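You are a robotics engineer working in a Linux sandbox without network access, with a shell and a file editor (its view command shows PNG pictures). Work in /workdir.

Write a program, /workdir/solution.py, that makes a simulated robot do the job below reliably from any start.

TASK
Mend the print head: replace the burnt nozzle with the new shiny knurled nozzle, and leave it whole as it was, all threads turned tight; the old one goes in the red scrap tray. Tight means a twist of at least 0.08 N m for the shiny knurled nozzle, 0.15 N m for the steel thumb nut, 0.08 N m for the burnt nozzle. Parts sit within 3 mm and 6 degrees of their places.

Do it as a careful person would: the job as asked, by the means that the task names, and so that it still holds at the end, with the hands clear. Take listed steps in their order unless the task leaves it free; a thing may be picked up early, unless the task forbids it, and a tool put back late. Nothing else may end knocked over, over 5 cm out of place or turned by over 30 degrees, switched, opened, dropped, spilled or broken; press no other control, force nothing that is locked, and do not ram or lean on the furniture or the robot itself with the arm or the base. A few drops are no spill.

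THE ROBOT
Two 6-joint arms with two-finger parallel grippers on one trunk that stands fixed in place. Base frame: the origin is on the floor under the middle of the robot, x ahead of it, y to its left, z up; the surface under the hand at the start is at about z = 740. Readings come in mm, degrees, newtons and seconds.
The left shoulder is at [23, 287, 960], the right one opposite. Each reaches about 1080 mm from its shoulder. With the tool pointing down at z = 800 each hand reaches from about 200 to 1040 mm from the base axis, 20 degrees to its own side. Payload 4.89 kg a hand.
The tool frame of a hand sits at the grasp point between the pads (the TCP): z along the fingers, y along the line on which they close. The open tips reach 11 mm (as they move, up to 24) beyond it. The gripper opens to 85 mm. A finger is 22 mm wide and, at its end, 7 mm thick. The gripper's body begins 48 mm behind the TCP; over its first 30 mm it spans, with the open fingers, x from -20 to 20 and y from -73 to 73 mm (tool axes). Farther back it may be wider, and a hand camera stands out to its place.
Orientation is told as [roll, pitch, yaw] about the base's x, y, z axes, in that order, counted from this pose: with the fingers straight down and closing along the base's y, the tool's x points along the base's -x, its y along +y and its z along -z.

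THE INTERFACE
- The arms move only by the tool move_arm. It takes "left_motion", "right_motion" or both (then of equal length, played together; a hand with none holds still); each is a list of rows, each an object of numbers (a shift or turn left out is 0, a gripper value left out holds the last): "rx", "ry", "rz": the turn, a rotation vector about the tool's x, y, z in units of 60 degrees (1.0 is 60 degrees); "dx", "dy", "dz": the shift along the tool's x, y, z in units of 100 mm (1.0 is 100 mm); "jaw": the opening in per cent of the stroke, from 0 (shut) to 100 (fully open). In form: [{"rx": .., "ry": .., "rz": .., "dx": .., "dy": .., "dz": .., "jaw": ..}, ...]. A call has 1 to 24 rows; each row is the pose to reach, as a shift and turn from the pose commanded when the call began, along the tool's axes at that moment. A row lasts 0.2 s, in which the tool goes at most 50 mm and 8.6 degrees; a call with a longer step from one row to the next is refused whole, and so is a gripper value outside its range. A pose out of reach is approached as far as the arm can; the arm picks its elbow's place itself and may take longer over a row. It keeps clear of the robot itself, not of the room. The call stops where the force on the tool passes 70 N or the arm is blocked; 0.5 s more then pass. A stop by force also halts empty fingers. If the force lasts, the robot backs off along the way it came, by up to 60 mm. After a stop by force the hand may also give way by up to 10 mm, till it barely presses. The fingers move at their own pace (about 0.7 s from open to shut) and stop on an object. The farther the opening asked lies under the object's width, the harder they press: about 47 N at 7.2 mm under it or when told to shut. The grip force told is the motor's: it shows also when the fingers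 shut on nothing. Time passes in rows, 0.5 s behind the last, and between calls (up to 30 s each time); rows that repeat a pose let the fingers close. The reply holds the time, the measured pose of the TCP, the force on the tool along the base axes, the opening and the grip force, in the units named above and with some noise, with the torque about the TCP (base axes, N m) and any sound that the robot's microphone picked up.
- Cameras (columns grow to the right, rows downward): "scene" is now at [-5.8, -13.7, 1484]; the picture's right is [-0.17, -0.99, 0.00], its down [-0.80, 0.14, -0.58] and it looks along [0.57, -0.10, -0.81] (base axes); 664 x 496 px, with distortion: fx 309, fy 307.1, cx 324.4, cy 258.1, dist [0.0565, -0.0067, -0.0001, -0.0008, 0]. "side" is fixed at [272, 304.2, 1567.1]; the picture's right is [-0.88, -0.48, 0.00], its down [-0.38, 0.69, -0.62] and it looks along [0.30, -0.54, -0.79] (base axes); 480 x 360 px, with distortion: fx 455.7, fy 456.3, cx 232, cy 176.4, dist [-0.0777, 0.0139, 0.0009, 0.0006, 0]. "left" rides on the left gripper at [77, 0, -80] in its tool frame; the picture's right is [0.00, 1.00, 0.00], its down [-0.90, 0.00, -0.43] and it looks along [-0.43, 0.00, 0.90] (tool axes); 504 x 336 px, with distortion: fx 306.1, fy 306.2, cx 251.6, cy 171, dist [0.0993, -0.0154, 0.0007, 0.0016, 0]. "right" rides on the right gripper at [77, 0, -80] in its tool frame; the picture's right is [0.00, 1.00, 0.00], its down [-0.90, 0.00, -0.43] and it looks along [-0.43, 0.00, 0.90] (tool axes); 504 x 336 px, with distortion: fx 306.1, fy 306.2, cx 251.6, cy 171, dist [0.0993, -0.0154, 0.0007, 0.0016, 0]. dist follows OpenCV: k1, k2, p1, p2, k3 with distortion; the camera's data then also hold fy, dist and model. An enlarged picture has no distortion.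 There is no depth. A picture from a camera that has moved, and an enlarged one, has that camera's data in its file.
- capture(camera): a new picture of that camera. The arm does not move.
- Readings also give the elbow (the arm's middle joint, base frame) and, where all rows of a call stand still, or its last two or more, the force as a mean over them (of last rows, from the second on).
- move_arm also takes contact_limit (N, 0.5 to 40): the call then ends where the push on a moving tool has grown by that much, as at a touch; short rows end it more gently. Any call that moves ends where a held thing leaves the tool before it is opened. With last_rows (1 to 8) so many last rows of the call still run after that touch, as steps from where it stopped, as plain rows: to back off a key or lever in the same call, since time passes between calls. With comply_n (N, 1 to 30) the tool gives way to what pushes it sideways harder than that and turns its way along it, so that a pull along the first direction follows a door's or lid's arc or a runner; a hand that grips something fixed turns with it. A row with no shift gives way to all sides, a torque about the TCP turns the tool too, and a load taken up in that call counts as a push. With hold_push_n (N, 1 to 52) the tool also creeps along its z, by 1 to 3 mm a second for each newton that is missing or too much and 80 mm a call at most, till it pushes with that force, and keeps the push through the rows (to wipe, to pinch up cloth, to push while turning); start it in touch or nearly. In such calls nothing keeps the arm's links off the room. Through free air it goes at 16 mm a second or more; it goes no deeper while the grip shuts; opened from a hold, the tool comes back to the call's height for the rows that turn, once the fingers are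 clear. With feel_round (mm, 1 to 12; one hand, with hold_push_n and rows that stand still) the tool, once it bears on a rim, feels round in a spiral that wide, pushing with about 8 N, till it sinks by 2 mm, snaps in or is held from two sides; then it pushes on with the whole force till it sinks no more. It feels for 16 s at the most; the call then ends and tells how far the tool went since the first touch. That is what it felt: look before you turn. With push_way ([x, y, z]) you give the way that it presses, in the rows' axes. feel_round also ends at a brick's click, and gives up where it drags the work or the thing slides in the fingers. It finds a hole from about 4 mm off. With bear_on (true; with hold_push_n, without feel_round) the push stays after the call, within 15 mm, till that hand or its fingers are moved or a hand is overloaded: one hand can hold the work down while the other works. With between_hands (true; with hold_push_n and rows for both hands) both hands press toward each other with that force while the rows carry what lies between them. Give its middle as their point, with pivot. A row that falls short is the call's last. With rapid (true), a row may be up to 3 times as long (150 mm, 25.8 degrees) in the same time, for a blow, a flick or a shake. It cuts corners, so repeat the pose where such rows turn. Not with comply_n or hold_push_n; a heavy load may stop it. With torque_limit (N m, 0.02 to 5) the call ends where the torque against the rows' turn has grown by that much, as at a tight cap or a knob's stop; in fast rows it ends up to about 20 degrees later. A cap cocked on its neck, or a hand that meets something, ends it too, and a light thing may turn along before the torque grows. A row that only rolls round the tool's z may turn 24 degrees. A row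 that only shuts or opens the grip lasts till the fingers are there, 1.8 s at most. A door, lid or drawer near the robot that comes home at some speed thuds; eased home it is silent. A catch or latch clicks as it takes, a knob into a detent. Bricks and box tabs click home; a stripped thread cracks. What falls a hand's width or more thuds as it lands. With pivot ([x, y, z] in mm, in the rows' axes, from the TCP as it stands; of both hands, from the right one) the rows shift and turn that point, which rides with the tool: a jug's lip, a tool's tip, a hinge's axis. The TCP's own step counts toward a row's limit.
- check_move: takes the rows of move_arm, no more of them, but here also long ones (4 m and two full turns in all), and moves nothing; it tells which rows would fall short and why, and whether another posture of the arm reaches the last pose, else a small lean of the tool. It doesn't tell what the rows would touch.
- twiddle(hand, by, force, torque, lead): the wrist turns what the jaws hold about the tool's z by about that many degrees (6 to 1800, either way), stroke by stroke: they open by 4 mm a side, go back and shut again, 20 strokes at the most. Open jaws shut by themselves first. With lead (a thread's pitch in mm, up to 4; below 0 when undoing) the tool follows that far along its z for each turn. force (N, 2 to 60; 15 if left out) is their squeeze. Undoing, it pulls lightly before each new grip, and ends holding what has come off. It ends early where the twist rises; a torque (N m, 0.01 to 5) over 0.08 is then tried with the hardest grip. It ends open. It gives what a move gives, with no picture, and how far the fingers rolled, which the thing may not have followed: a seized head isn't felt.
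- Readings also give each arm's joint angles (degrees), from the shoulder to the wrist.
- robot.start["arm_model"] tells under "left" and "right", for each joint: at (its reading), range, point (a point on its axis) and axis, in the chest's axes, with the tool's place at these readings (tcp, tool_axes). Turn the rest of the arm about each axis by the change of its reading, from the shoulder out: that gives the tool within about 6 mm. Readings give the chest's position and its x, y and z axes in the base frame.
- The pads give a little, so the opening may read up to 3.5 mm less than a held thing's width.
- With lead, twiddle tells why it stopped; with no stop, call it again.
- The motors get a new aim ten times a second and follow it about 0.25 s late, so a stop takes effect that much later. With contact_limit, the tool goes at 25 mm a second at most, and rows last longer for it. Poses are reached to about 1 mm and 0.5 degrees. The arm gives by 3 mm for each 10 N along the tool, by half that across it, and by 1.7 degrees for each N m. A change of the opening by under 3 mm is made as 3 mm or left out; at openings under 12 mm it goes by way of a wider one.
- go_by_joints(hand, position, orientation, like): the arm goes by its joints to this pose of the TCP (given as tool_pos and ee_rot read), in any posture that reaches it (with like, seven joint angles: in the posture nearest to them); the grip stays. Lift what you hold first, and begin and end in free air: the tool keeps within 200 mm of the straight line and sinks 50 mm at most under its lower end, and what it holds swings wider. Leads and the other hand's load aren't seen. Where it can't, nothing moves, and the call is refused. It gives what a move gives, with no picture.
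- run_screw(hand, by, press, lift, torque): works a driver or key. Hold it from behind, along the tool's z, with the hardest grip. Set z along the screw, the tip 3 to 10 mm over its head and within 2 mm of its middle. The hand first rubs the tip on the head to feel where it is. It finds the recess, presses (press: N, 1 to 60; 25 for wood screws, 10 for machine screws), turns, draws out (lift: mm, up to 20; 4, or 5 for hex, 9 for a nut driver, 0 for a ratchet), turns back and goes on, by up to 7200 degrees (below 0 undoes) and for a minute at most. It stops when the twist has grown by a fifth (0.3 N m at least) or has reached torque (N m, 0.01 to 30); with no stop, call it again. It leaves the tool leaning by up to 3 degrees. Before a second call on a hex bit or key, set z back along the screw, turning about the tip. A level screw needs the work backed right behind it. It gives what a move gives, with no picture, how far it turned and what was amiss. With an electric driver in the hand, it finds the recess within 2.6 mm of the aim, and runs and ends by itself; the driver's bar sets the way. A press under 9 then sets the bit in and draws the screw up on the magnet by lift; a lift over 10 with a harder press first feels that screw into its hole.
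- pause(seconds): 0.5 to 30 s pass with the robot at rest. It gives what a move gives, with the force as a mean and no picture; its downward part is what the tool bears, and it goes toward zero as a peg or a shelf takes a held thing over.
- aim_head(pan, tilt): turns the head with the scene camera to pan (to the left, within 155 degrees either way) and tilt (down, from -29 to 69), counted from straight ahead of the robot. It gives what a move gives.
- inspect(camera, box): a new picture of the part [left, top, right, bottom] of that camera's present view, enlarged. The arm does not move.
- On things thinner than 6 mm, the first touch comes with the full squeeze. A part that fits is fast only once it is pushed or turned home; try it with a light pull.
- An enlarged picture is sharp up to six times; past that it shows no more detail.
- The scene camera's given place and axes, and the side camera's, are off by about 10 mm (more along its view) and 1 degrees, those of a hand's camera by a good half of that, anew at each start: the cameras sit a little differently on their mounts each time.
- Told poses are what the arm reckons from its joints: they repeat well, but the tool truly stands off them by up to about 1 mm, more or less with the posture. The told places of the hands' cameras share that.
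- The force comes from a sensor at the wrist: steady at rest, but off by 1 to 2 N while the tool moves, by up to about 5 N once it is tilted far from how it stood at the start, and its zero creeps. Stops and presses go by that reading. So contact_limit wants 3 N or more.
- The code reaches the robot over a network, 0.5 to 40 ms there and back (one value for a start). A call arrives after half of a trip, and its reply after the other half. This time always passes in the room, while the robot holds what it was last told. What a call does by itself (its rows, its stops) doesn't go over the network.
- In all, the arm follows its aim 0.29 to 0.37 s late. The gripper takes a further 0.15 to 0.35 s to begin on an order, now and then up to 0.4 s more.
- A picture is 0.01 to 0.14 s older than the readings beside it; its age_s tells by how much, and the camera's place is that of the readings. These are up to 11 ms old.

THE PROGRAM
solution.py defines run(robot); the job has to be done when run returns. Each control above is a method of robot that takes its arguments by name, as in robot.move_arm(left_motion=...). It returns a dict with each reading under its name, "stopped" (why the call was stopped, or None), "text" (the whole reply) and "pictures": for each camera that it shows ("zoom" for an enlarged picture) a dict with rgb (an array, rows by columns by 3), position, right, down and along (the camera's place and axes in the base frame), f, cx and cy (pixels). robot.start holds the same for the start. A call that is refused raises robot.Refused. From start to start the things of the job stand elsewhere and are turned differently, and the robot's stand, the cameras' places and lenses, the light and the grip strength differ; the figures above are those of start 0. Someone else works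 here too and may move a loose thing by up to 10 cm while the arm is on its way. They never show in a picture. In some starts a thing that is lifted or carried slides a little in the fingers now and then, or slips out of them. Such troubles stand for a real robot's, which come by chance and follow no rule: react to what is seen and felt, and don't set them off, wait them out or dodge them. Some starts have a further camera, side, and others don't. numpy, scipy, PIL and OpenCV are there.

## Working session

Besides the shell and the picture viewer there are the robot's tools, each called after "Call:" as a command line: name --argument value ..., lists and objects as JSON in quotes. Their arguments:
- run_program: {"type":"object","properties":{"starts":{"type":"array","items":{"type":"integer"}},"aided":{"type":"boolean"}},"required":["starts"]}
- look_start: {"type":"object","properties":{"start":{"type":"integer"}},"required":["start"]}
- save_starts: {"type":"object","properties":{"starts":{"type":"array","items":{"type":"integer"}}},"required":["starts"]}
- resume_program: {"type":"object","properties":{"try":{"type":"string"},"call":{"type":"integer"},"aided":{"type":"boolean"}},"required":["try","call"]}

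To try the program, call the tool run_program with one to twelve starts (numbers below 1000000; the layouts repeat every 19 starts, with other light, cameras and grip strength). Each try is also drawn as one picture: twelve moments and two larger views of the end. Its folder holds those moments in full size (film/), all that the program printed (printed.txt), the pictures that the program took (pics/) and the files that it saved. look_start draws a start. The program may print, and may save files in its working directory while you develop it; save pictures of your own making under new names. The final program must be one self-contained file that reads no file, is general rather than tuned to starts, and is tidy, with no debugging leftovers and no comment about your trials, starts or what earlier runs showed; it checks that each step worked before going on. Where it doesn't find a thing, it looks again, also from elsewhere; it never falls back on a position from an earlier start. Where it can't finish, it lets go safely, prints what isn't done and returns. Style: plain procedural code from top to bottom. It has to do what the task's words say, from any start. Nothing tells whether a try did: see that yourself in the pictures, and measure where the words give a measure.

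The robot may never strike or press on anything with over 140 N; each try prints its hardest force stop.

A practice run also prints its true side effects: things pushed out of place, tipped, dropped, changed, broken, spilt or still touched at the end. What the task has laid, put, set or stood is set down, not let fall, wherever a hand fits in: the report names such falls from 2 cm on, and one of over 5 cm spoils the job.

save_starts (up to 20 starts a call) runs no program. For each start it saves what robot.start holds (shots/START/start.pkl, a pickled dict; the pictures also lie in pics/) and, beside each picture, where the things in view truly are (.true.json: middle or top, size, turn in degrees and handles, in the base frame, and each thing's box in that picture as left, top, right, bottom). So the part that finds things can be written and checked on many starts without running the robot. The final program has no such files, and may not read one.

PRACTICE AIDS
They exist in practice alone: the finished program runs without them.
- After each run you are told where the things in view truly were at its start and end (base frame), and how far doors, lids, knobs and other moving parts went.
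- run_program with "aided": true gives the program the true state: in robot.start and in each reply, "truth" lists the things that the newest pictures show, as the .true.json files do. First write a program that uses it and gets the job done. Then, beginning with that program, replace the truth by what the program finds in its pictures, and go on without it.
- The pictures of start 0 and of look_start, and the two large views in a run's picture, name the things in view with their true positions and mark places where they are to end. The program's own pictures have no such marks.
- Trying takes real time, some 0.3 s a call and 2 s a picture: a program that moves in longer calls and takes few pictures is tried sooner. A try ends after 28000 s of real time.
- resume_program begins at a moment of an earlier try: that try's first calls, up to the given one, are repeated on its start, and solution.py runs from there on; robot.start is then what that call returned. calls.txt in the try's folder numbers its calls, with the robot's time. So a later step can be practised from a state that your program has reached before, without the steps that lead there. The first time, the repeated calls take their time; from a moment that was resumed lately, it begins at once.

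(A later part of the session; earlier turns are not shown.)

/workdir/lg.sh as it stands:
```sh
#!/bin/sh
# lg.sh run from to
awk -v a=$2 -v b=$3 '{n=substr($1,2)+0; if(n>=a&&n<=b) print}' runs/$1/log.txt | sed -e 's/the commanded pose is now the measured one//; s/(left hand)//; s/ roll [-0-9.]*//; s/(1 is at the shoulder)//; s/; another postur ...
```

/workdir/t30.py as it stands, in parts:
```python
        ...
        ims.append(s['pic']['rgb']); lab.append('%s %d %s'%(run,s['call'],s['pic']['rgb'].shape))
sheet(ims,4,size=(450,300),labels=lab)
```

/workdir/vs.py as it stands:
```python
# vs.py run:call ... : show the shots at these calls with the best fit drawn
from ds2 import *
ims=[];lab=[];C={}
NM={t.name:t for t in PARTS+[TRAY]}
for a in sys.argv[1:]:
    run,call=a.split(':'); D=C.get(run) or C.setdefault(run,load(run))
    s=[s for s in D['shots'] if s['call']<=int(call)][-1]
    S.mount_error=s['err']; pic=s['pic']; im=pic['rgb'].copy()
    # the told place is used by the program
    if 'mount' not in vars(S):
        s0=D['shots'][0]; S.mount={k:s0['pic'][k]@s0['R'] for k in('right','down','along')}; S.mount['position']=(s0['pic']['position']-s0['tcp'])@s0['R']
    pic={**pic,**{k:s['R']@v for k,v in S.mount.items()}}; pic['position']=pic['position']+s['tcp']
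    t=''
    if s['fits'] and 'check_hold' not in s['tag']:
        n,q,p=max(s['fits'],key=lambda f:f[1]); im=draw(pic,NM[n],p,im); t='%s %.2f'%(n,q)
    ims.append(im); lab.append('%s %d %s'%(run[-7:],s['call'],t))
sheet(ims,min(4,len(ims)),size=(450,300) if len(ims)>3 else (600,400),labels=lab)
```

Call:
resume_program --try "025_start32" --call 108 --aided true

```text
start 32: the program ran to its end; ended at 696 s after 120 calls; force stops 0; side effects: none; picture: runs/029_start32/film.png
truly, at the start (base frame, mm): cooling duct middle [515.0, 140.0, 824.0], turned -90.0 degrees; shiny knurled nozzle middle [570.0, 14.0, 747.0], turned 111.0 degrees; silicone sock middle [515.0, 163.0, 831.0], turned -90.0 degrees; steel thumb nut middle [515.0, 109.0, 826.0], turned -90.0 degrees; burnt nozzle middle [515.0, 163.0, 831.0], turned -90.0 degrees; red scrap tray top [417.0, 147.0, 744.0], turned -152.0 degrees; ring gear middle [560.0, -90.0, 746.0], turned -90.0 degrees; sun gear middle [442.0, -80.0, 776.0], turned -90.0 degrees; print head leaflet middle [760.0, 83.0, 873.0], turned -91.0 degrees; hand crank middle [440.0, -177.0, 757.0], turned -94.0 degrees; planet gear middle [373.0, -45.0, 751.0], turned -90.0 degrees; planet gear middle [373.0, -120.0, 751.0], turned -79.0 degrees; nozzle stand middle [400.0, 55.0, 752.0], turned -90.0 degrees; gearbox base middle [555.0, -276.0, 769.0], turned -90.0 degrees; planet gear middle [373.0, -195.0, 751.0], turned -68.0 degrees; scrap tray middle [417.0, 147.0, 752.0], turned -152.0 degrees
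truly, at the end (base frame, mm): cooling duct middle [638.0, 154.0, 750.0], turned -44.0 degrees; shiny knurled nozzle middle [570.0, 14.0, 747.0], turned 111.0 degrees; silicone sock middle [515.0, 163.0, 831.0], turned -90.0 degrees; steel thumb nut middle [575.0, 64.0, 747.0], turned -12.0 degrees; burnt nozzle middle [515.0, 163.0, 831.0], turned -90.0 degrees; red scrap tray top [417.0, 147.0, 744.0], turned -152.0 degrees; print head leaflet middle [762.0, 83.0, 873.0], turned -91.0 degrees; scrap tray middle [417.0, 147.0, 752.0], turned -152.0 degrees; nozzle stand middle [400.0, 55.0, 752.0], turned -90.0 degrees; ring gear middle [560.0, -90.0, 746.0], turned -90.0 degrees; sun gear middle [442.0, -80.0, 776.0], turned -90.0 degrees; brass thumb nut middle [445.0, -475.0, 748.0], turned 90.0 degrees; skate bearing middle [370.0, -433.0, 755.0], turned -90.0 degrees; bearing stand middle [370.0, -460.0, 748.0], turned -90.0 degrees; brass thumb nut middle [445.0, -415.0, 748.0], turned 90.0 degrees; skate bearing middle [370.0, -379.0, 755.0], turned -90.0 degrees
[61] get DUCT the fingers did not pass around the cooling duct
[116] get DUCT the fingers did not pass around the cooling duct
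```

```bash
cd /workdir && ./lg.sh 029_start32 0 200 150 | head -30
```

```text
[10 393] survey [0.09 -0.18 5.37]
[14 406] examine:duct [119. 10. 0.] -> [105.68 27.96 11.27] tilt 179.0 az 98 yaw 126.1 q[0.24 0.37 0.13 0.11] err [-0.27 -1.4 1.42] tt 180
[15 406] first_in_reach score 39.1 hand [111.08 58.6 26.9 ] angles [-10. 0. 0.] [-0.17 -0.98 0. ]
[21 435] push_clear:duct F [0.5, -0.6, -0.3]
[27 448] examine:duct [119. 10. 1.] -> [101.8 -6.06 9.88] tilt 177.4 az -96 yaw 140.9 q[0.17 0.32] err [-0.91 -1.36 0.93] tt 180
[28 448] first_in_reach score 39.1 hand [112.73 -68.02 26.9 ] angles [10. 0. 0.] [-0.17 0.98 0. ]
[34 472] push_clear:duct F [0.8, -0.4, -0.1]
[40 485] examine:duct [119. -20. -1.] -> [103.29 -3.39 10.69] tilt 178.5 az -158 yaw 139.2 q[0.22 0.39] err [-0.84 -1.23 0.91] tt 180
[41 485] first_in_reach score 39.1 hand [114.44 -66.63 26.9 ] angles [10. 0. 0.] [-0.17 0.98 0. ]
[47 511] push_clear:duct F [0.8, -0.2, -0.2]
[53 523] examine:duct [120. -18. 0.] -> [104.14 -1.13 10.25] tilt 179.2 az -166 yaw 138.3 q[0.22 0.37] err [-0.21 -1.23 0.57] tt 180
[54 523] first_in_reach score -181.7 hand [105.72 -2.54 25.55] angles [138.32 0. -20. ] [-3.25 0. -15.1 ] pitch -160.5 yaw -0.0 gap -20.5
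[59 538] still_there:duct True q[0.38] err [0.24 -2.03 0.57] tt 180
[61 541] move_arm stopped in row 5 : touch F [-0.9, -0.7, 0.4] M -0.07 w 54.1 z 790.0
[61 541] >>> get DUCT the fingers did not pass around the duct
[69 557] examine:duct [122. -17. -0.] -> [103.82 -1.12 10.61] tilt 178.6 az -129 yaw 138.2 q[0.21 0.38] err [-0.57 -1.25 1.14] tt 180
[70 557] first_in_reach score 39.1 hand [115.06 -64.87 26.9 ] angles [10. 0. 0.] [-0.17 0.98 0. ]
[76 582] push_clear:duct F [0.5, -0.3, -0.4]
[82 595] examine:duct [121. -16. 0.] -> [104.55 -0. 10.41] tilt 178.7 az -165 yaw 139.0 q[0.21 0.37] err [-0.61 -1.88 0.62] tt 180
[83 595] first_in_reach score 39.1 hand [115.72 -63.34 26.9 ] angles [10. 0. 0.] [-0.17 0.98 0. ]
[89 620] push_clear:duct F [0.8, -0.1, -0.3]
[95 632] examine:duct [122. -15. 0.] -> [105.74 3.35 10.85] tilt 178.5 az -163 yaw 137.5 q[0.22 0.37] err [-0.83 -0.99 1.05] tt 180
[96 632] first_in_reach score 37.6 hand [117.07 -60.88 31.9 ] angles [10. 0. 0.] [-0.17 0.98 0. ]
[102 656] push_clear:duct F [0.4, -0.4, 0.0]
[108 668] examine:duct [122. -12. 0.] -> [106.82 6.09 10.21] tilt 179.1 az 178 yaw 135.9 q[0.17 0.36 0.12 0.18] err [-0.17 -1.71 0.46] tt 180
[109 668] first_in_reach score -182.0 hand [108.34 4.62 25.51] angles [135.93 0. -20. ] [-3.25 0. -15.1 ] pitch -160.6 yaw -0.0 gap -19.8
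[114 688] still_there:duct True q[0.41] err [0.22 -2.18 0.46] tt 180
[116 691] move_arm stopped in row 5 : touch F [-1.5, -0.5, 0.7] M -0.12 w 54.1 z 787.0
[116 691] >>> get DUCT the fingers did not pass around the duct
```

```bash
cd /workdir && sed -i 's/size=(450,300),labels/size=(450,300) if len(ims)>3 else (600,400),labels/' vs.py && timeout 100 python3 vs.py 029_start32:14 029_start32:59 025_start34:87
```

```text
(no output)
```

View /workdir/m.png

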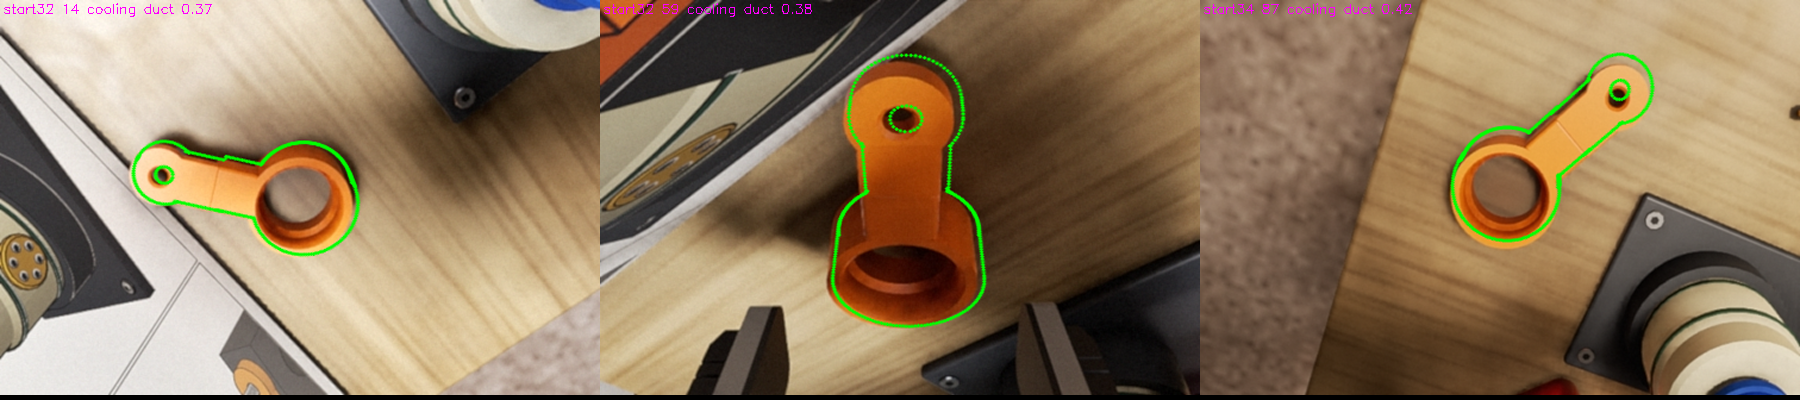

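```bash
cd /workdir && ls && wc -l p/*.py && cat mk.sh ed.py && cat p/1_shapes.py p/2_*.py
```

```text
__pycache__
cal0.pkl
cal1.pkl
ds.py
ds2.py
e1.py
e2.py
e3.py
e4.py
e5.py
ed.py
exp.py
geo.py
ik.py
lg.sh
lib.py
log.txt
m.png
m2.py
m3.py
mk.sh
mkres.py
mont.py
o1.txt
o2.txt
p
p_bak23
p_bak25
pics
runs
s1.py
shots
solution.py
src
st.py
start0
t1.py
t10.py
t11.py
t12.py
t13.py
t14.py
t15.py
t16.py
t17.py
t18.py
t19.py
t2.py
t20.py
t21.py
t22.py
t3.py
t30.py
t31.py
t4.py
t5.py
t6.py
t7.py
t8.py
tab.py
v1.py
v2.py
vm.py
vs.py
  136 p/1_shapes.py
  159 p/2_vision.py
  157 p/3_arm.py
  117 p/4_map.py
  248 p/5_find.py
  257 p/6_hands.py
  203 p/7_job.py
 1277 total
#!/bin/sh
# mk.sh [extra files] : build solution.py
cd /workdir; cat p/[1-9]*.py "$@" > solution.py; python3 -m py_compile solution.py && wc -l solution.py
def sub(p,a,b):
    s=open(p).read(); assert s.count(a)==1,(p,a,s.count(a)); open(p,'w').write(s.replace(a,b))
def between(p,a,b,new):
    s=open(p).read(); i=s.index(a); j=s.index(b,i) if b else len(s); open(p,'w').write(s[:i]+new+s[j:])
P1,P2,P3,P4,P5,P6,P7='p/1_shapes.py p/2_vision.py p/3_arm.py p/4_map.py p/5_find.py p/6_hands.py p/7_job.py'.split(); DEV='src/dev.py'
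"""Mend the print head with the left arm: nut, duct, sock and burnt nozzle off; new nozzle, sock, duct and nut on.

Lengths are in mm, angles in degrees. A pose is a pair (place, frame). The hand frame has its origin at the TCP,
x pointing away from the hand's camera, y along the closing line and z from the fingers to the wrist;
its orientation is given as angles (yaw, roll, lean).
"""
import itertools
from types import SimpleNamespace

import cv2
import numpy as np
from scipy import ndimage
from scipy.optimize import least_squares
from scipy.spatial.transform import Rotation

S = SimpleNamespace()  # what the program knows so far
UP = np.array([0., 0., 1.])
TOOL = np.diag([-1., 1., -1.])  # the tool's axes in the hand frame


class Trouble(Exception):
    """A step could not be done."""


# ---------------------------------------------------------------- geometry

def way(angle):
    return np.array([np.cos(np.radians(angle)), np.sin(np.radians(angle)), 0.])


def heading(vector):
    return np.degrees(np.arctan2(vector[1], vector[0]))


def near(angle, middle):
    return middle + (angle - middle + 180) % 360 - 180


def apart(a, b):
    """Distance as seen from above."""
    return np.linalg.norm((a - b)[..., :2], axis=-1)


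def turned(rotation):
    return Rotation.from_rotvec(rotation, degrees=True).as_matrix()


def framed(yaw, roll=0, lean=0):
    return Rotation.from_euler('ZXY', [yaw, roll, lean], degrees=True).as_matrix()


def tilt_of(frame):
    return np.degrees(np.arccos(np.clip(frame[2, 2], -1, 1)))


def pitch_of(frame):
    """How far the frame's z axis is swung about y."""
    return np.degrees(np.arctan2(frame[0, 2], frame[2, 2]))


def circle(radius, z, x=0.):
    turn = np.arange(40) * np.pi / 20
    return np.c_[x + radius * np.cos(turn), radius * np.sin(turn), np.full(40, z)]


def lathe(*profile):
    """Convex pieces of a round body, from points (radius, z) of its profile."""
    return [np.vstack([circle(*a), circle(*b)]) for a, b in zip(profile, profile[1:]) if b[1] > a[1]]


def block(x0, x1, y, z0, z1):
    return np.array([(x, side * y, z) for x in (x0, x1) for side in (-1, 1) for z in (z0, z1)], float)


def rounded(x, y, radius, z):
    """A rectangle of half-sizes x and y with round corners."""
    points = circle(radius, z)
    return points + np.sign(points + 1e-6) * [x - radius, y - radius, 0]


# ---------------------------------------------------------------- the things
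# A part has its origin in the middle of the cylinder that is gripped, with z up as it sits on the head.
#   solids, rims, under: its convex pieces, and the edges that show on its top and on its underside
#   weights: how much the three tones count for its edges;  colour: bounds of its tones against the table's
#   rests: roll, lean and height of its origin for each way it can lie;  seat: that height when it is in place
#   width, opening, squeeze: the jaws on it, clear of it, and as asked to lift it;  depth: the tips past its origin
#   rise: how high it is lifted to clear its seat;  loose: how high it may stand when put on, before it is made fast
#   tight: the twist in N m that makes its thread tight;  pose: where it was last known to be

STUD = 54.  # from the head's axis to the stud, which lies along the head's -x
NUT = SimpleNamespace(
    name='thumb nut', solids=lathe((7, -9), (7, -4.3), (10.5, -4.3), (10.5, 4.8), (9.5, 6)),
    rims=[circle(9.53, 6.1), circle(3.17, 6)], under=[circle(7, -9), circle(3.17, -9)],
    weights=(1, 1, 1), colour=[(-0.35, 0.15), (-0.3, 0.55), (-3, 3)],
    rests=[(0, 0, 9), (0, 180, 6), (0, 90, 11)], seat=88.,
    width=22.1, opening=32, squeeze=0, depth=1.5, rise=11, loose=8, tight=0.15, pose=None)
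DUCT = SimpleNamespace(
    name='cooling duct',
    solids=lathe((20, -11), (20, 6.7), (17.5, 10)) + [block(-33, -15, 9, -11, 0), block(-50, -30, 9.2, -11, -6),
                                                      np.vstack([circle(11.4, z, -STUD) for z in (-11, -6)])],
    rims=[circle(13.6, 9.6), circle(3.2, -6, -STUD)], under=[circle(3.2, -11, -STUD)],
    weights=(1, 1, 0.3), colour=[(0, 0.9), (-1.5, 0.05), (-3, 3)],
    rests=[(0, 0, 11), (0, 180, 10), (90, 0, 20), (-90, 0, 20)], seat=85.,
    width=40., opening=54, squeeze=0, depth=5., rise=33, loose=3, tight=None, pose=None)
SOCK = SimpleNamespace(
    name='silicone sock', solids=lathe((15, -12), (15, -9), (13.15, -9), (13.15, 10.5), (4.25, 13.3)),
    rims=[circle(4.25, 13.3)], under=[circle(15, -12)],
    weights=(1, 1, 0.4), colour=[(-3, -0.25), (0.25, 3), (-3, 3)],
    rests=[(0, 0, 12), (0, 180, 13.3), (0, 94, 14)], seat=90.,
    width=25.9, opening=42, squeeze=14, depth=4., rise=29, loose=8, tight=None, pose=None)
NEW = SimpleNamespace(
    name='new nozzle',
    solids=lathe((2.1, -20.5), (2.85, -19.5), (2.85, -4.5), (7.4, -4.5), (7.4, 5), (3.4, 5), (3.4, 7.9), (0.6, 12)),
    rims=[], under=[], weights=(1, 1, 0.25), colour=[(0, 0.9), (-3, -0.3), (-3, 3)],
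    rests=[(0, 90, 7.3), (0, 134, 8.8), (0, 0, 20.5)], seat=94.5,
    width=14.7, opening=26, squeeze=0, depth=3.5, rise=16, loose=8, tight=0.08, pose=None)
OLD = SimpleNamespace(**dict(vars(NEW), name='burnt nozzle', weights=(1, 1, 1),
                             colour=[(-0.3, 0.6), (-0.3, 0.5), (-4, -0.4)]))
TRAY = SimpleNamespace(
    name='scrap tray', solids=[np.vstack([rounded(36, 31, 5, -12), rounded(42.5, 37.5, 9, 11)])],
    rims=[rounded(39, 34, 6, 11)], under=[], weights=(1, 1, 0.3), colour=[(0.1, 3), (-0.15, 1), (-3, 3)],
    rests=[(0, 0, 12)], pose=None)
PARTS = [NUT, DUCT, SOCK, OLD, NEW]
NOZZLES = [OLD, NEW]

# The fixed head, with its origin on the table: plate, body, fan box, heater boss and stud.
HEAD = SimpleNamespace(solids=[block(-83, 37, 40, 0, 5), block(-66, -20, 13, 0, 74), *lathe((29, 0), (29, 74)),
                               *lathe((9.5, 74), (9.5, 90)), block(-STUD - 3, -STUD + 3, 3, 74, 90)], pose=None)
# The circles on top of the whole head, on its axis and on the stud, and all that shows of it from above.
MARK_LEVEL = 97.
MARKS = [SimpleNamespace(solids=[], rims=[circle(4.25, 6.4), circle(13.15, 3.5)], weights=(1, 1, 0.7)),
         SimpleNamespace(solids=[], rims=[circle(3.17, -3), circle(9.53, -2.8)], weights=(1, 1, 1))]
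WHOLE = SimpleNamespace(solids=[piece + DUCT.seat * UP for piece in DUCT.solids], weights=(1, 1, 0.5),
                        rims=[rim + [x, 0, MARK_LEVEL] for mark, x in zip(MARKS, (0, -STUD)) for rim in mark.rims])


# ---------------------------------------------------------------- fitting shapes to pictures

def camera_of(picture):
    """Place and axes of the camera, with the error of its mount (a shift and a turn) taken in."""
    frame = np.array([picture['right'], picture['down'], picture['along']], float)
    return picture['position'] + S.mount_error[:3] @ frame, turned(S.mount_error[3:]) @ frame


def project(picture, points):
    eye, frame = camera_of(picture)
    seen = (points - eye) @ frame.T
    x, y = seen[..., 0] / seen[..., 2], seen[..., 1] / seen[..., 2]
    k1, k2, p1, p2, k3 = picture.get('dist', np.zeros(5))
    r2 = np.minimum(x * x + y * y, 3)
    gain = 1 + r2 * (k1 + r2 * (k2 + r2 * k3))
    u = x * gain + 2 * p1 * x * y + p2 * (r2 + 2 * x * x)
    v = y * gain + p1 * (r2 + 2 * y * y) + 2 * p2 * x * y
    return np.stack([picture['cx'] + picture['f'] * u, picture['cy'] + picture.get('fy', picture['f']) * v], -1)


def on_level(picture, pixel, z):
    """The point at height z that a pixel shows."""
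    eye, frame = camera_of(picture)
    lens = np.array([[picture['f'], 0, picture['cx']], [0, picture.get('fy', picture['f']), picture['cy']], [0, 0, 1.]])
    flat = cv2.undistortPoints(np.array([[pixel]], float), lens, np.array(picture.get('dist', np.zeros(5)), float))
    ray = np.append(flat.ravel(), 1) @ frame
    return eye + ray * (z - eye[2]) / ray[2]


def pixels_per_mm(picture, place):
    eye, frame = camera_of(picture)
    return picture['f'] / ((place - eye) @ frame[2])


def tones(picture, blur=0.7):
    """Logarithms of red to green, of blue to green, and of green."""
    level = np.log(cv2.GaussianBlur(picture['rgb'].astype(np.float32), (0, 0), blur) + 12)
    return np.dstack([level[..., 0] - level[..., 1], level[..., 2] - level[..., 1], level[..., 1]])


def slopes(picture, shape, scale, blur):
    """The change of tone per mm, along the rows and then along the columns."""
    tone = tones(picture, max(0.7, blur * scale)) * np.float32(shape.weights)
    return np.dstack(np.gradient(tone, axis=(1, 0))) * scale


def across(gradient, normals):
    return np.linalg.norm(gradient[..., :3] * normals[..., :1] + gradient[..., 3:] * normals[..., 1:], axis=-1)


def outline(picture, shape, pose):
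    """Points of the shape that show as edges, and their normals in the picture."""
    place, frame = pose
    facing = (camera_of(picture)[0] - place) @ frame[:, 2] > 0
    loops = []
    for piece in shape.solids + (shape.rims if facing else shape.under):
        pixels = project(picture, place + piece @ frame.T)
        order = cv2.convexHull(pixels.astype(np.float32), returnPoints=False).ravel()
        side = np.roll(pixels[order], -1, 0) - pixels[order]
        normal = side[:, ::-1] * [1, -1] / np.linalg.norm(side, axis=1, keepdims=True).clip(1e-9)
        loops.append((piece[order], pixels[order], normal))
    points, normals = [], []
    for i, (corners, _, normal) in enumerate(loops):
        side = np.roll(corners, -1, 0) - corners
        length = np.r_[0, np.cumsum(np.linalg.norm(side, axis=1))]
        at = np.interp(np.arange(0.3, length[-1], 0.9), length, np.arange(len(length)))
        edge = at.astype(int)
        spots = corners[edge] + side[edge] * (at - edge)[:, None]
        outside = project(picture, place + spots @ frame.T) + 1.5 * normal[edge]
        free = np.ones(len(spots), bool)
        for j, (_, other, outward) in enumerate(loops[:len(shape.solids)]):
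            if j != i and i < len(shape.solids):
                free &= (outside @ outward.T - (other * outward).sum(1)).max(1) > 0
        points.append(spots[free])
        normals.append(normal[edge][free])
    return np.vstack(points), np.vstack(normals)


def search(picture, shape, poses, span):
    """The score and pose of the best match among these poses, each slid level by up to span."""
    scale = pixels_per_mm(picture, poses[0][0])
    shrink = min(1., 2.2 / scale)
    gradient = cv2.resize(slopes(picture, shape, scale, 0.45), None, fx=shrink, fy=shrink)
    wide = int(span * scale * shrink) + 1
    answers = []
    for angle in range(0, 180, 15):
        along, other = across(gradient, way(angle)[:2]), across(gradient, way(angle + 90)[:2])
        answers.append(np.pad((along - other).clip(0) / (along + 0.12), 2 * wide + 1))
    best = (0, poses[0])
    for place, frame in poses:
        points, normals = outline(picture, shape, (place, frame))
        pixels = np.rint((project(picture, place + points @ frame.T) + 0.5) * shrink - 0.5).astype(int) + wide + 1
        total = np.zeros((2 * wide + 1, 2 * wide + 1), np.float32)
        for (u, v), normal in zip(pixels.clip(0), normals):
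            window = answers[round(heading(normal) / 15) % 12][v:v + 2 * wide + 1, u:u + 2 * wide + 1]
            if window.shape == total.shape:
                total += window / len(points)
        if total.max() > best[0]:
            row, column = np.unravel_index(total.argmax(), total.shape)
            pixel = project(picture, place) + (np.array([column, row]) - wide) / shrink
            best = (total.max(), (on_level(picture, pixel, place[2]), frame))
    return best


def edges(picture, shape, pose, span):
    """For each point of the outline: its normal, the pixel of the edge within span of it, and how clear that is."""
    scale = pixels_per_mm(picture, pose[0])
    points, normals = outline(picture, shape, pose)
    pixels = project(picture, pose[0] + points @ pose[1].T)
    steps = np.linspace(-span, span, 41)
    probes = (pixels[:, None] + normals[:, None] * steps[:, None] * scale).astype(np.float32)
    gradient = slopes(picture, shape, scale, 0.18)
    gradient = np.dstack([cv2.remap(gradient[..., k], probes, None, cv2.INTER_LINEAR) for k in range(6)])
    strength = across(gradient, normals[:, None])
    clear = (strength - across(gradient, normals[:, None, ::-1] * [1, -1])).clip(0) / (strength + 0.2)
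    peak = (strength >= np.roll(strength, 1, 1)) & (strength >= np.roll(strength, -1, 1))
    peak[:, [0, -1]] = False
    best = np.arange(len(points)), (peak * clear * strength ** 0.3 * np.exp(-0.5 * (steps / span) ** 2)).argmax(1)
    return points, normals / scale, probes[best], clear[best] * peak[best]


def shifted(pose, change):
    return pose[0] + change[:3], turned(change[3:]) @ pose[1]


def misses(picture, pose, found):
    points, normals, pixels, _ = found
    return ((project(picture, pose[0] + points @ pose[1].T) - pixels) * normals).sum(1)


def refine(pictures, shape, pose, freedom):
    """The quality (0 to 1) and pose of the closest fit; freedom holds the likely shifts and turns about x, y, z."""
    def residue(amount):
        trial = shifted(pose, amount * freedom)
        return np.concatenate([misses(picture, trial, each) for picture, each in zip(pictures, found)])

    amount = np.zeros(6)
    for span in (2., 1.2, 0.7):
        found = [edges(picture, shape, shifted(pose, amount * freedom), span) for picture in pictures]
        clear = np.concatenate([each[3] for each in found])
        amount = least_squares(lambda a: np.r_[residue(a) * clear * 4 / span, a], amount, loss='cauchy').x
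    return np.mean(clear * (np.abs(residue(amount)) < 0.45)), shifted(pose, amount * freedom)


def painted(size, corners):
    """A mask of the convex hull of these pixels."""
    mask = np.zeros(size[:2], np.uint8)
    return cv2.fillConvexPoly(mask, cv2.convexHull(np.rint(corners.clip(-2000, 2000)).astype(np.int32)), 1) > 0


def silhouette(picture, solids, pose):
    return np.any([painted(picture['rgb'].shape, project(picture, pose[0] + piece @ pose[1].T)) for piece in solids], 0)


def coloured_like(thing, tone):
    low, high = np.array(thing.colour).T + S.table_tone
    return ((low <= tone) & (tone <= high)).all(-1)
```

```bash
cd /workdir && cat p/3_arm.py p/4_map.py
```

```text
# ---------------------------------------------------------------- moving the hand

SHOULDER = np.array([60., 420., 0.])  # under the left arm's first joint
SAFE = 160  # the height above the table at which the hand, and what it holds, clears the head


def act(control, **arguments):
    reply = getattr(S.robot, control)(**arguments)
    if 'left_tool_pos' in reply:
        S.now = reply
    return reply


def tcp():
    return np.array(S.now['left_tool_pos'], float)


def hand_frame():
    return Rotation.from_euler('xyz', S.now['left_ee_rot'], degrees=True).as_matrix()


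def jaw_width():
    return S.now['left_gripper_width']


def tip_reach(width):
    """How far the finger tips lie beyond the TCP at this opening."""
    return np.interp(width, [22, 28, 35, 45, 60, 85], [23.9, 23.4, 22.8, 21.4, 18.6, 10.5])


def middle_yaw(place):
    """The yaw at which the last joint is in the middle of its range, with the hand over this place."""
    return heading(place - SHOULDER) + np.degrees(np.arcsin(min(1, 134 / apart(place, SHOULDER))))


def wrist_yaw(yaw, place):
    """This yaw as the last joint can take it."""
    return near(yaw, middle_yaw(place))


def take_bearings(share=1.):
    """Bring the pose that the next rows count from toward the measured one."""
    angles = Rotation.from_matrix(hand_frame()).as_euler('ZXY', degrees=True)
    S.aim = S.aim + share * (tcp() - S.aim)
    S.angles = S.angles + share * near(angles - S.angles, 0)


def rows_along(path, **grip):
    """The rows of a call that leads through these poses, each a place and angles."""
    rows, base, last = [], framed(*S.angles) @ TOOL, np.zeros(3)
    for pose in path:
        turn = Rotation.from_matrix(base.T @ framed(*pose[3:]) @ TOOL).as_rotvec(degrees=True)
        if np.linalg.norm(turn - last) > 180:
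            turn *= 1 - 360 / np.linalg.norm(turn)
        numbers, last = np.r_[(pose[:3] - S.aim) @ base / 100, turn / 60].tolist(), turn
        rows.append(dict(zip(('dx', 'dy', 'dz', 'rx', 'ry', 'rz'), numbers), **grip))
    return rows


def move(place, angles=None, jaw=None, step=40, **options):
    """Go straight to a pose, by at most step mm a row. Tells whether a touch stopped it."""
    start = np.r_[S.aim, S.angles]
    change = np.r_[place, S.angles if angles is None else angles] - start
    count = int(max(np.linalg.norm(change[:3]) / step, np.linalg.norm(change[3:]) / 8)) + 1
    path = [start + change * min(1, (i + 1) / count) for i in range(count + 1)]
    grip = {} if jaw is None else {'jaw': jaw / 0.85}
    for first in range(0, len(path), 21):
        stretch = path[first:first + 21]
        reply = act('move_arm', left_motion=rows_along(stretch, **grip), **options)
        S.aim, S.angles = stretch[-1][:3], stretch[-1][3:]
        if reply['stopped'] or 'out of reach' in reply['text']:
            take_bearings()
            if 'as much as was asked' in reply['text']:
                return True
            raise Trouble(reply['stopped'] or 'a pose was out of reach')
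    take_bearings(0.4)
    return False


def jaws(opening):
    act('move_arm', left_motion=[{'jaw': opening / 0.85}])


def station(place, yaw, height):
    """Place and angles of the upright hand at this height, as nearly over the place and at this yaw as the arm allows."""
    reach = np.interp(height, [SAFE, 380], [890, 810])
    place = SHOULDER + (place - SHOULDER) * min(1, reach / apart(place, SHOULDER))
    middle = middle_yaw(place)
    return np.r_[place[:2], S.table + height], [np.clip(near(yaw, middle), middle - 168, middle + 168), 0, 0]


def over(place):
    """The point from which the leaning hand comes down to a place."""
    return np.r_[place[:2], min(place[2] + 50, S.table + SAFE)]


def travel(place, yaw, height=SAFE, jaw=None):
    """Rise clear of the table and go over a place, with the hand upright. A held part is not turned over the head."""
    if S.aim[2] < S.table + SAFE - 3 or abs(S.angles[2]) > 8:
        move(over(S.aim))
        move(*station(S.aim, S.angles[0], SAFE))
    goal, angles = station(place, yaw, height)
    if S.part and apart(goal, HEAD.pose[0]) < STUD + 5:
        move(S.aim, angles)
    elif S.part and apart(S.aim, HEAD.pose[0]) < STUD + 5:
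        move(goal)
    move(goal, angles, jaw)


def approach(place, angles, jaw=None):
    """Travel over a place and come down to it at these angles. Tells whether the way was free."""
    travel(place, angles[0], jaw=jaw)
    angles = [wrist_yaw(angles[0], place), *angles[1:]]
    return not (move(over(place), angles, contact_limit=15) or move(place, contact_limit=15))


def first_in_reach(options):
    """The best option that the arm can approach; each begins with its score and the hand's place and angles."""
    for option in sorted(options, key=lambda option: -option[0]):
        place, angles = option[1], [wrist_yaw(option[2][0], option[1]), *option[2][1:]]
        above = over(place + 38 * framed(*angles)[:, 2] + 20 * UP)
        path = np.linspace(np.r_[S.aim, S.angles], np.r_[station(place, angles[0], SAFE)], 6)[1:]
        path = [*path, np.r_[above, angles], np.r_[place, angles]]
        if 'fall short' not in act('check_move', left_motion=rows_along(path))['text']:
            return option
    raise Trouble('the place is out of reach')


def twist(**arguments):
    """Turn what is between the jaws, stroke by stroke. Tells why it stopped, if it did."""
    reply = act('twiddle', hand='left', **arguments)
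    joints = S.now['left_joint angles']
    S.angles[0] = joints[6] - joints[0]
    take_bearings()
    return reply['stopped'] or ''


def from_hand(picture):
    """A picture of the hand's camera, placed by the tool's told pose, so that eye and fingers agree."""
    placed = {key: hand_frame() @ vector for key, vector in S.mount.items()}
    return {**picture, **placed, 'position': tcp() + placed['position']}


def wide_picture():
    return from_hand(act('capture', camera='left')['pictures']['left'])


def close_up(place, half):
    """An enlarged picture that reaches half mm each way from this place."""
    camera = from_hand(S.camera)
    size = np.array(camera['rgb'].shape[1::-1])
    reach = np.minimum(max(28, half * pixels_per_mm(camera, place)) * np.array([1.5, 1]), size / 2)
    middle = np.clip(project(camera, place), reach, size - reach)
    box = np.r_[middle - reach, middle + reach].astype(int).tolist()
    return from_hand(act('inspect', camera='left', box=box)['pictures']['zoom'])


# ---------------------------------------------------------------- the map of the table

CELL = 2.
SPAN = np.arange(-340, 341, CELL)
GRID = np.stack(np.meshgrid(SPAN, SPAN, [0.]), -1)[:, :, 0]  # the map's cells, from the foot of the head's axis


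def cells():
    return HEAD.pose[0] + GRID


def footprint(points):
    return painted(GRID.shape, ((points - HEAD.pose[0])[:, :2] - SPAN[0]) / CELL)


def laid_on_table(picture, lowest_row, height):
    """The picture's tones on the map's cells; not a number where the head or the fingers hide them."""
    tone = tones(picture, 1.)
    hidden = silhouette(picture, HEAD.solids[1:], HEAD.pose)
    for part in PARTS:
        if part.pose and on_seat(part, part.pose):
            hidden |= silhouette(picture, part.solids, part.pose)
    hidden[int(lowest_row):] = True
    tone[ndimage.binary_dilation(hidden, iterations=3, border_value=1)] = np.nan
    pixels = project(picture, cells() + height * UP).astype(np.float32)
    return cv2.remap(tone, pixels, None, cv2.INTER_LINEAR, borderValue=(np.nan,) * 3)


def map_table(views):
    """Find the bare table, the colours on it, and how high the unknown things on it may be."""
    rough = []
    for picture, lowest_row in views:
        red, blue, level = np.moveaxis(laid_on_table(picture, lowest_row, 0), 2, 0)
        even = ndimage.gaussian_filter([4 * red + 2.2 * blue, 1.2 * blue, 0.8 * level], (0, 0.8, 0.8), truncate=2)
        rough.append(3 * np.linalg.norm(np.gradient(even, axis=(1, 2)), axis=(0, 1)))
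    rough = np.ma.masked_invalid(rough)
    smooth = np.ma.median(rough, 0).filled(1) < 0.21
    labels = ndimage.label(CELL * ndimage.distance_transform_edt(smooth & (rough.max(0).filled(1) < 0.27)) > 12)[0]
    core = np.isin(labels, labels[apart(GRID, 0 * UP) < 100]) & (labels > 0)
    if not core.any():
        raise Trouble('no bare table is in sight')
    S.bare = ndimage.binary_dilation(core, iterations=14, mask=smooth)
    S.colours = np.array([laid_on_table(*view, 8) for view in views])
    if S.first_bare is None:
        S.first_bare, S.table_tone = S.bare, np.nanmedian(S.colours[:, S.bare], (0, 1))
    depth = CELL * ndimage.distance_transform_edt(~S.bare)
    islands = ndimage.binary_fill_holes(S.bare)
    S.clutter = np.minimum(18 + 3 * depth, np.where(islands, 75, 270)) * (depth > CELL)
    for thing in [HEAD, TRAY] + PARTS:
        if thing.pose:
            explain(thing)


def survey(centre):
    """Map the table from four pictures taken high over a place."""
    views = []
    for yaw in sorted((-135, -45, 45, 135), reverse=bool(S.angles[0] > middle_yaw(centre))):
        yaw += middle_yaw(centre)
        travel(centre + 30 * way(yaw), yaw, 300, jaw=None if S.held else 85)
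        picture = wide_picture()
        tips = tcp() + hand_frame() @ [-13, 0, -tip_reach(jaw_width()) - (15 if S.held else 0)]
        views.append((picture, project(picture, tips)[1]))
    map_table(views)


def distance_from(thing):
    """How far each cell lies from a known thing."""
    place, frame = thing.pose
    covered = np.any([footprint(place + piece @ frame.T) for piece in thing.solids], 0)
    return CELL * ndimage.distance_transform_edt(~covered)


def explain(thing):
    """Take a known thing out of the clutter, whose heights are only guessed."""
    S.clutter[distance_from(thing) < 12] = 0


def heights(without):
    """How high things stand on each cell, leaving one thing out."""
    height = S.clutter.copy()
    for thing in [TRAY, HEAD] + PARTS:
        if thing.pose and thing is not without:
            place, frame = thing.pose
            for piece in thing.solids:
                points = place + piece @ frame.T
                height = np.maximum(height, footprint(points) * (points[:, 2].max() - S.table))
            if thing is TRAY:
                height[footprint(place + TRAY.rims[0] @ frame.T)] = 4
    return height


def room_around(height):
    """How far each cell lies from the nearest thing."""
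    return CELL * ndimage.distance_transform_edt(height == 0)


def obstacles(height, place):
    """Points on the tops and sides of what stands around a place."""
    foot = ndimage.minimum_filter(height, 5)[::2, ::2]
    tops = (cells() + height[..., None] * UP)[::2, ::2]
    standing = (tops[..., 2] - S.table).clip(0) * (apart(tops, place) < 190)
    return np.vstack([tops[standing - down > np.maximum(foot - 1, 0)] - down * UP for down in range(0, 120, 12)])


def clearance(points, place, angles, opening):
    """The least gap between the hand at this pose and these points. The table counts only where it is very near."""
    half, frame = opening / 2, framed(*angles)
    boxes = [(-11, 11, half + 8, -24, -5), (-13, 13, half + 15, -5, 4), (-14, 14, half + 22, 4, 13),
             (-20, 20, half + 32, 13, 32), (-20, 20, 67, 32, 82), (-45, 45, 45, 82, 300), (-102, -20, 25, 58, 110)]
    local = (points - place) @ frame
    gap = 6 * min((place + block(*box) @ frame.T)[:, 2].min() - S.table for box in boxes[3:])
    for x0, x1, y, z0, z1 in boxes:
        out = np.abs(local - [(x0 + x1) / 2, 0, (z0 + z1) / 2]) - [(x1 - x0) / 2, y, (z1 - z0) / 2]
        gap = (np.linalg.norm(out.clip(0), axis=1) + out.max(1).clip(None, 0)).min(initial=gap)
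    return gap
```

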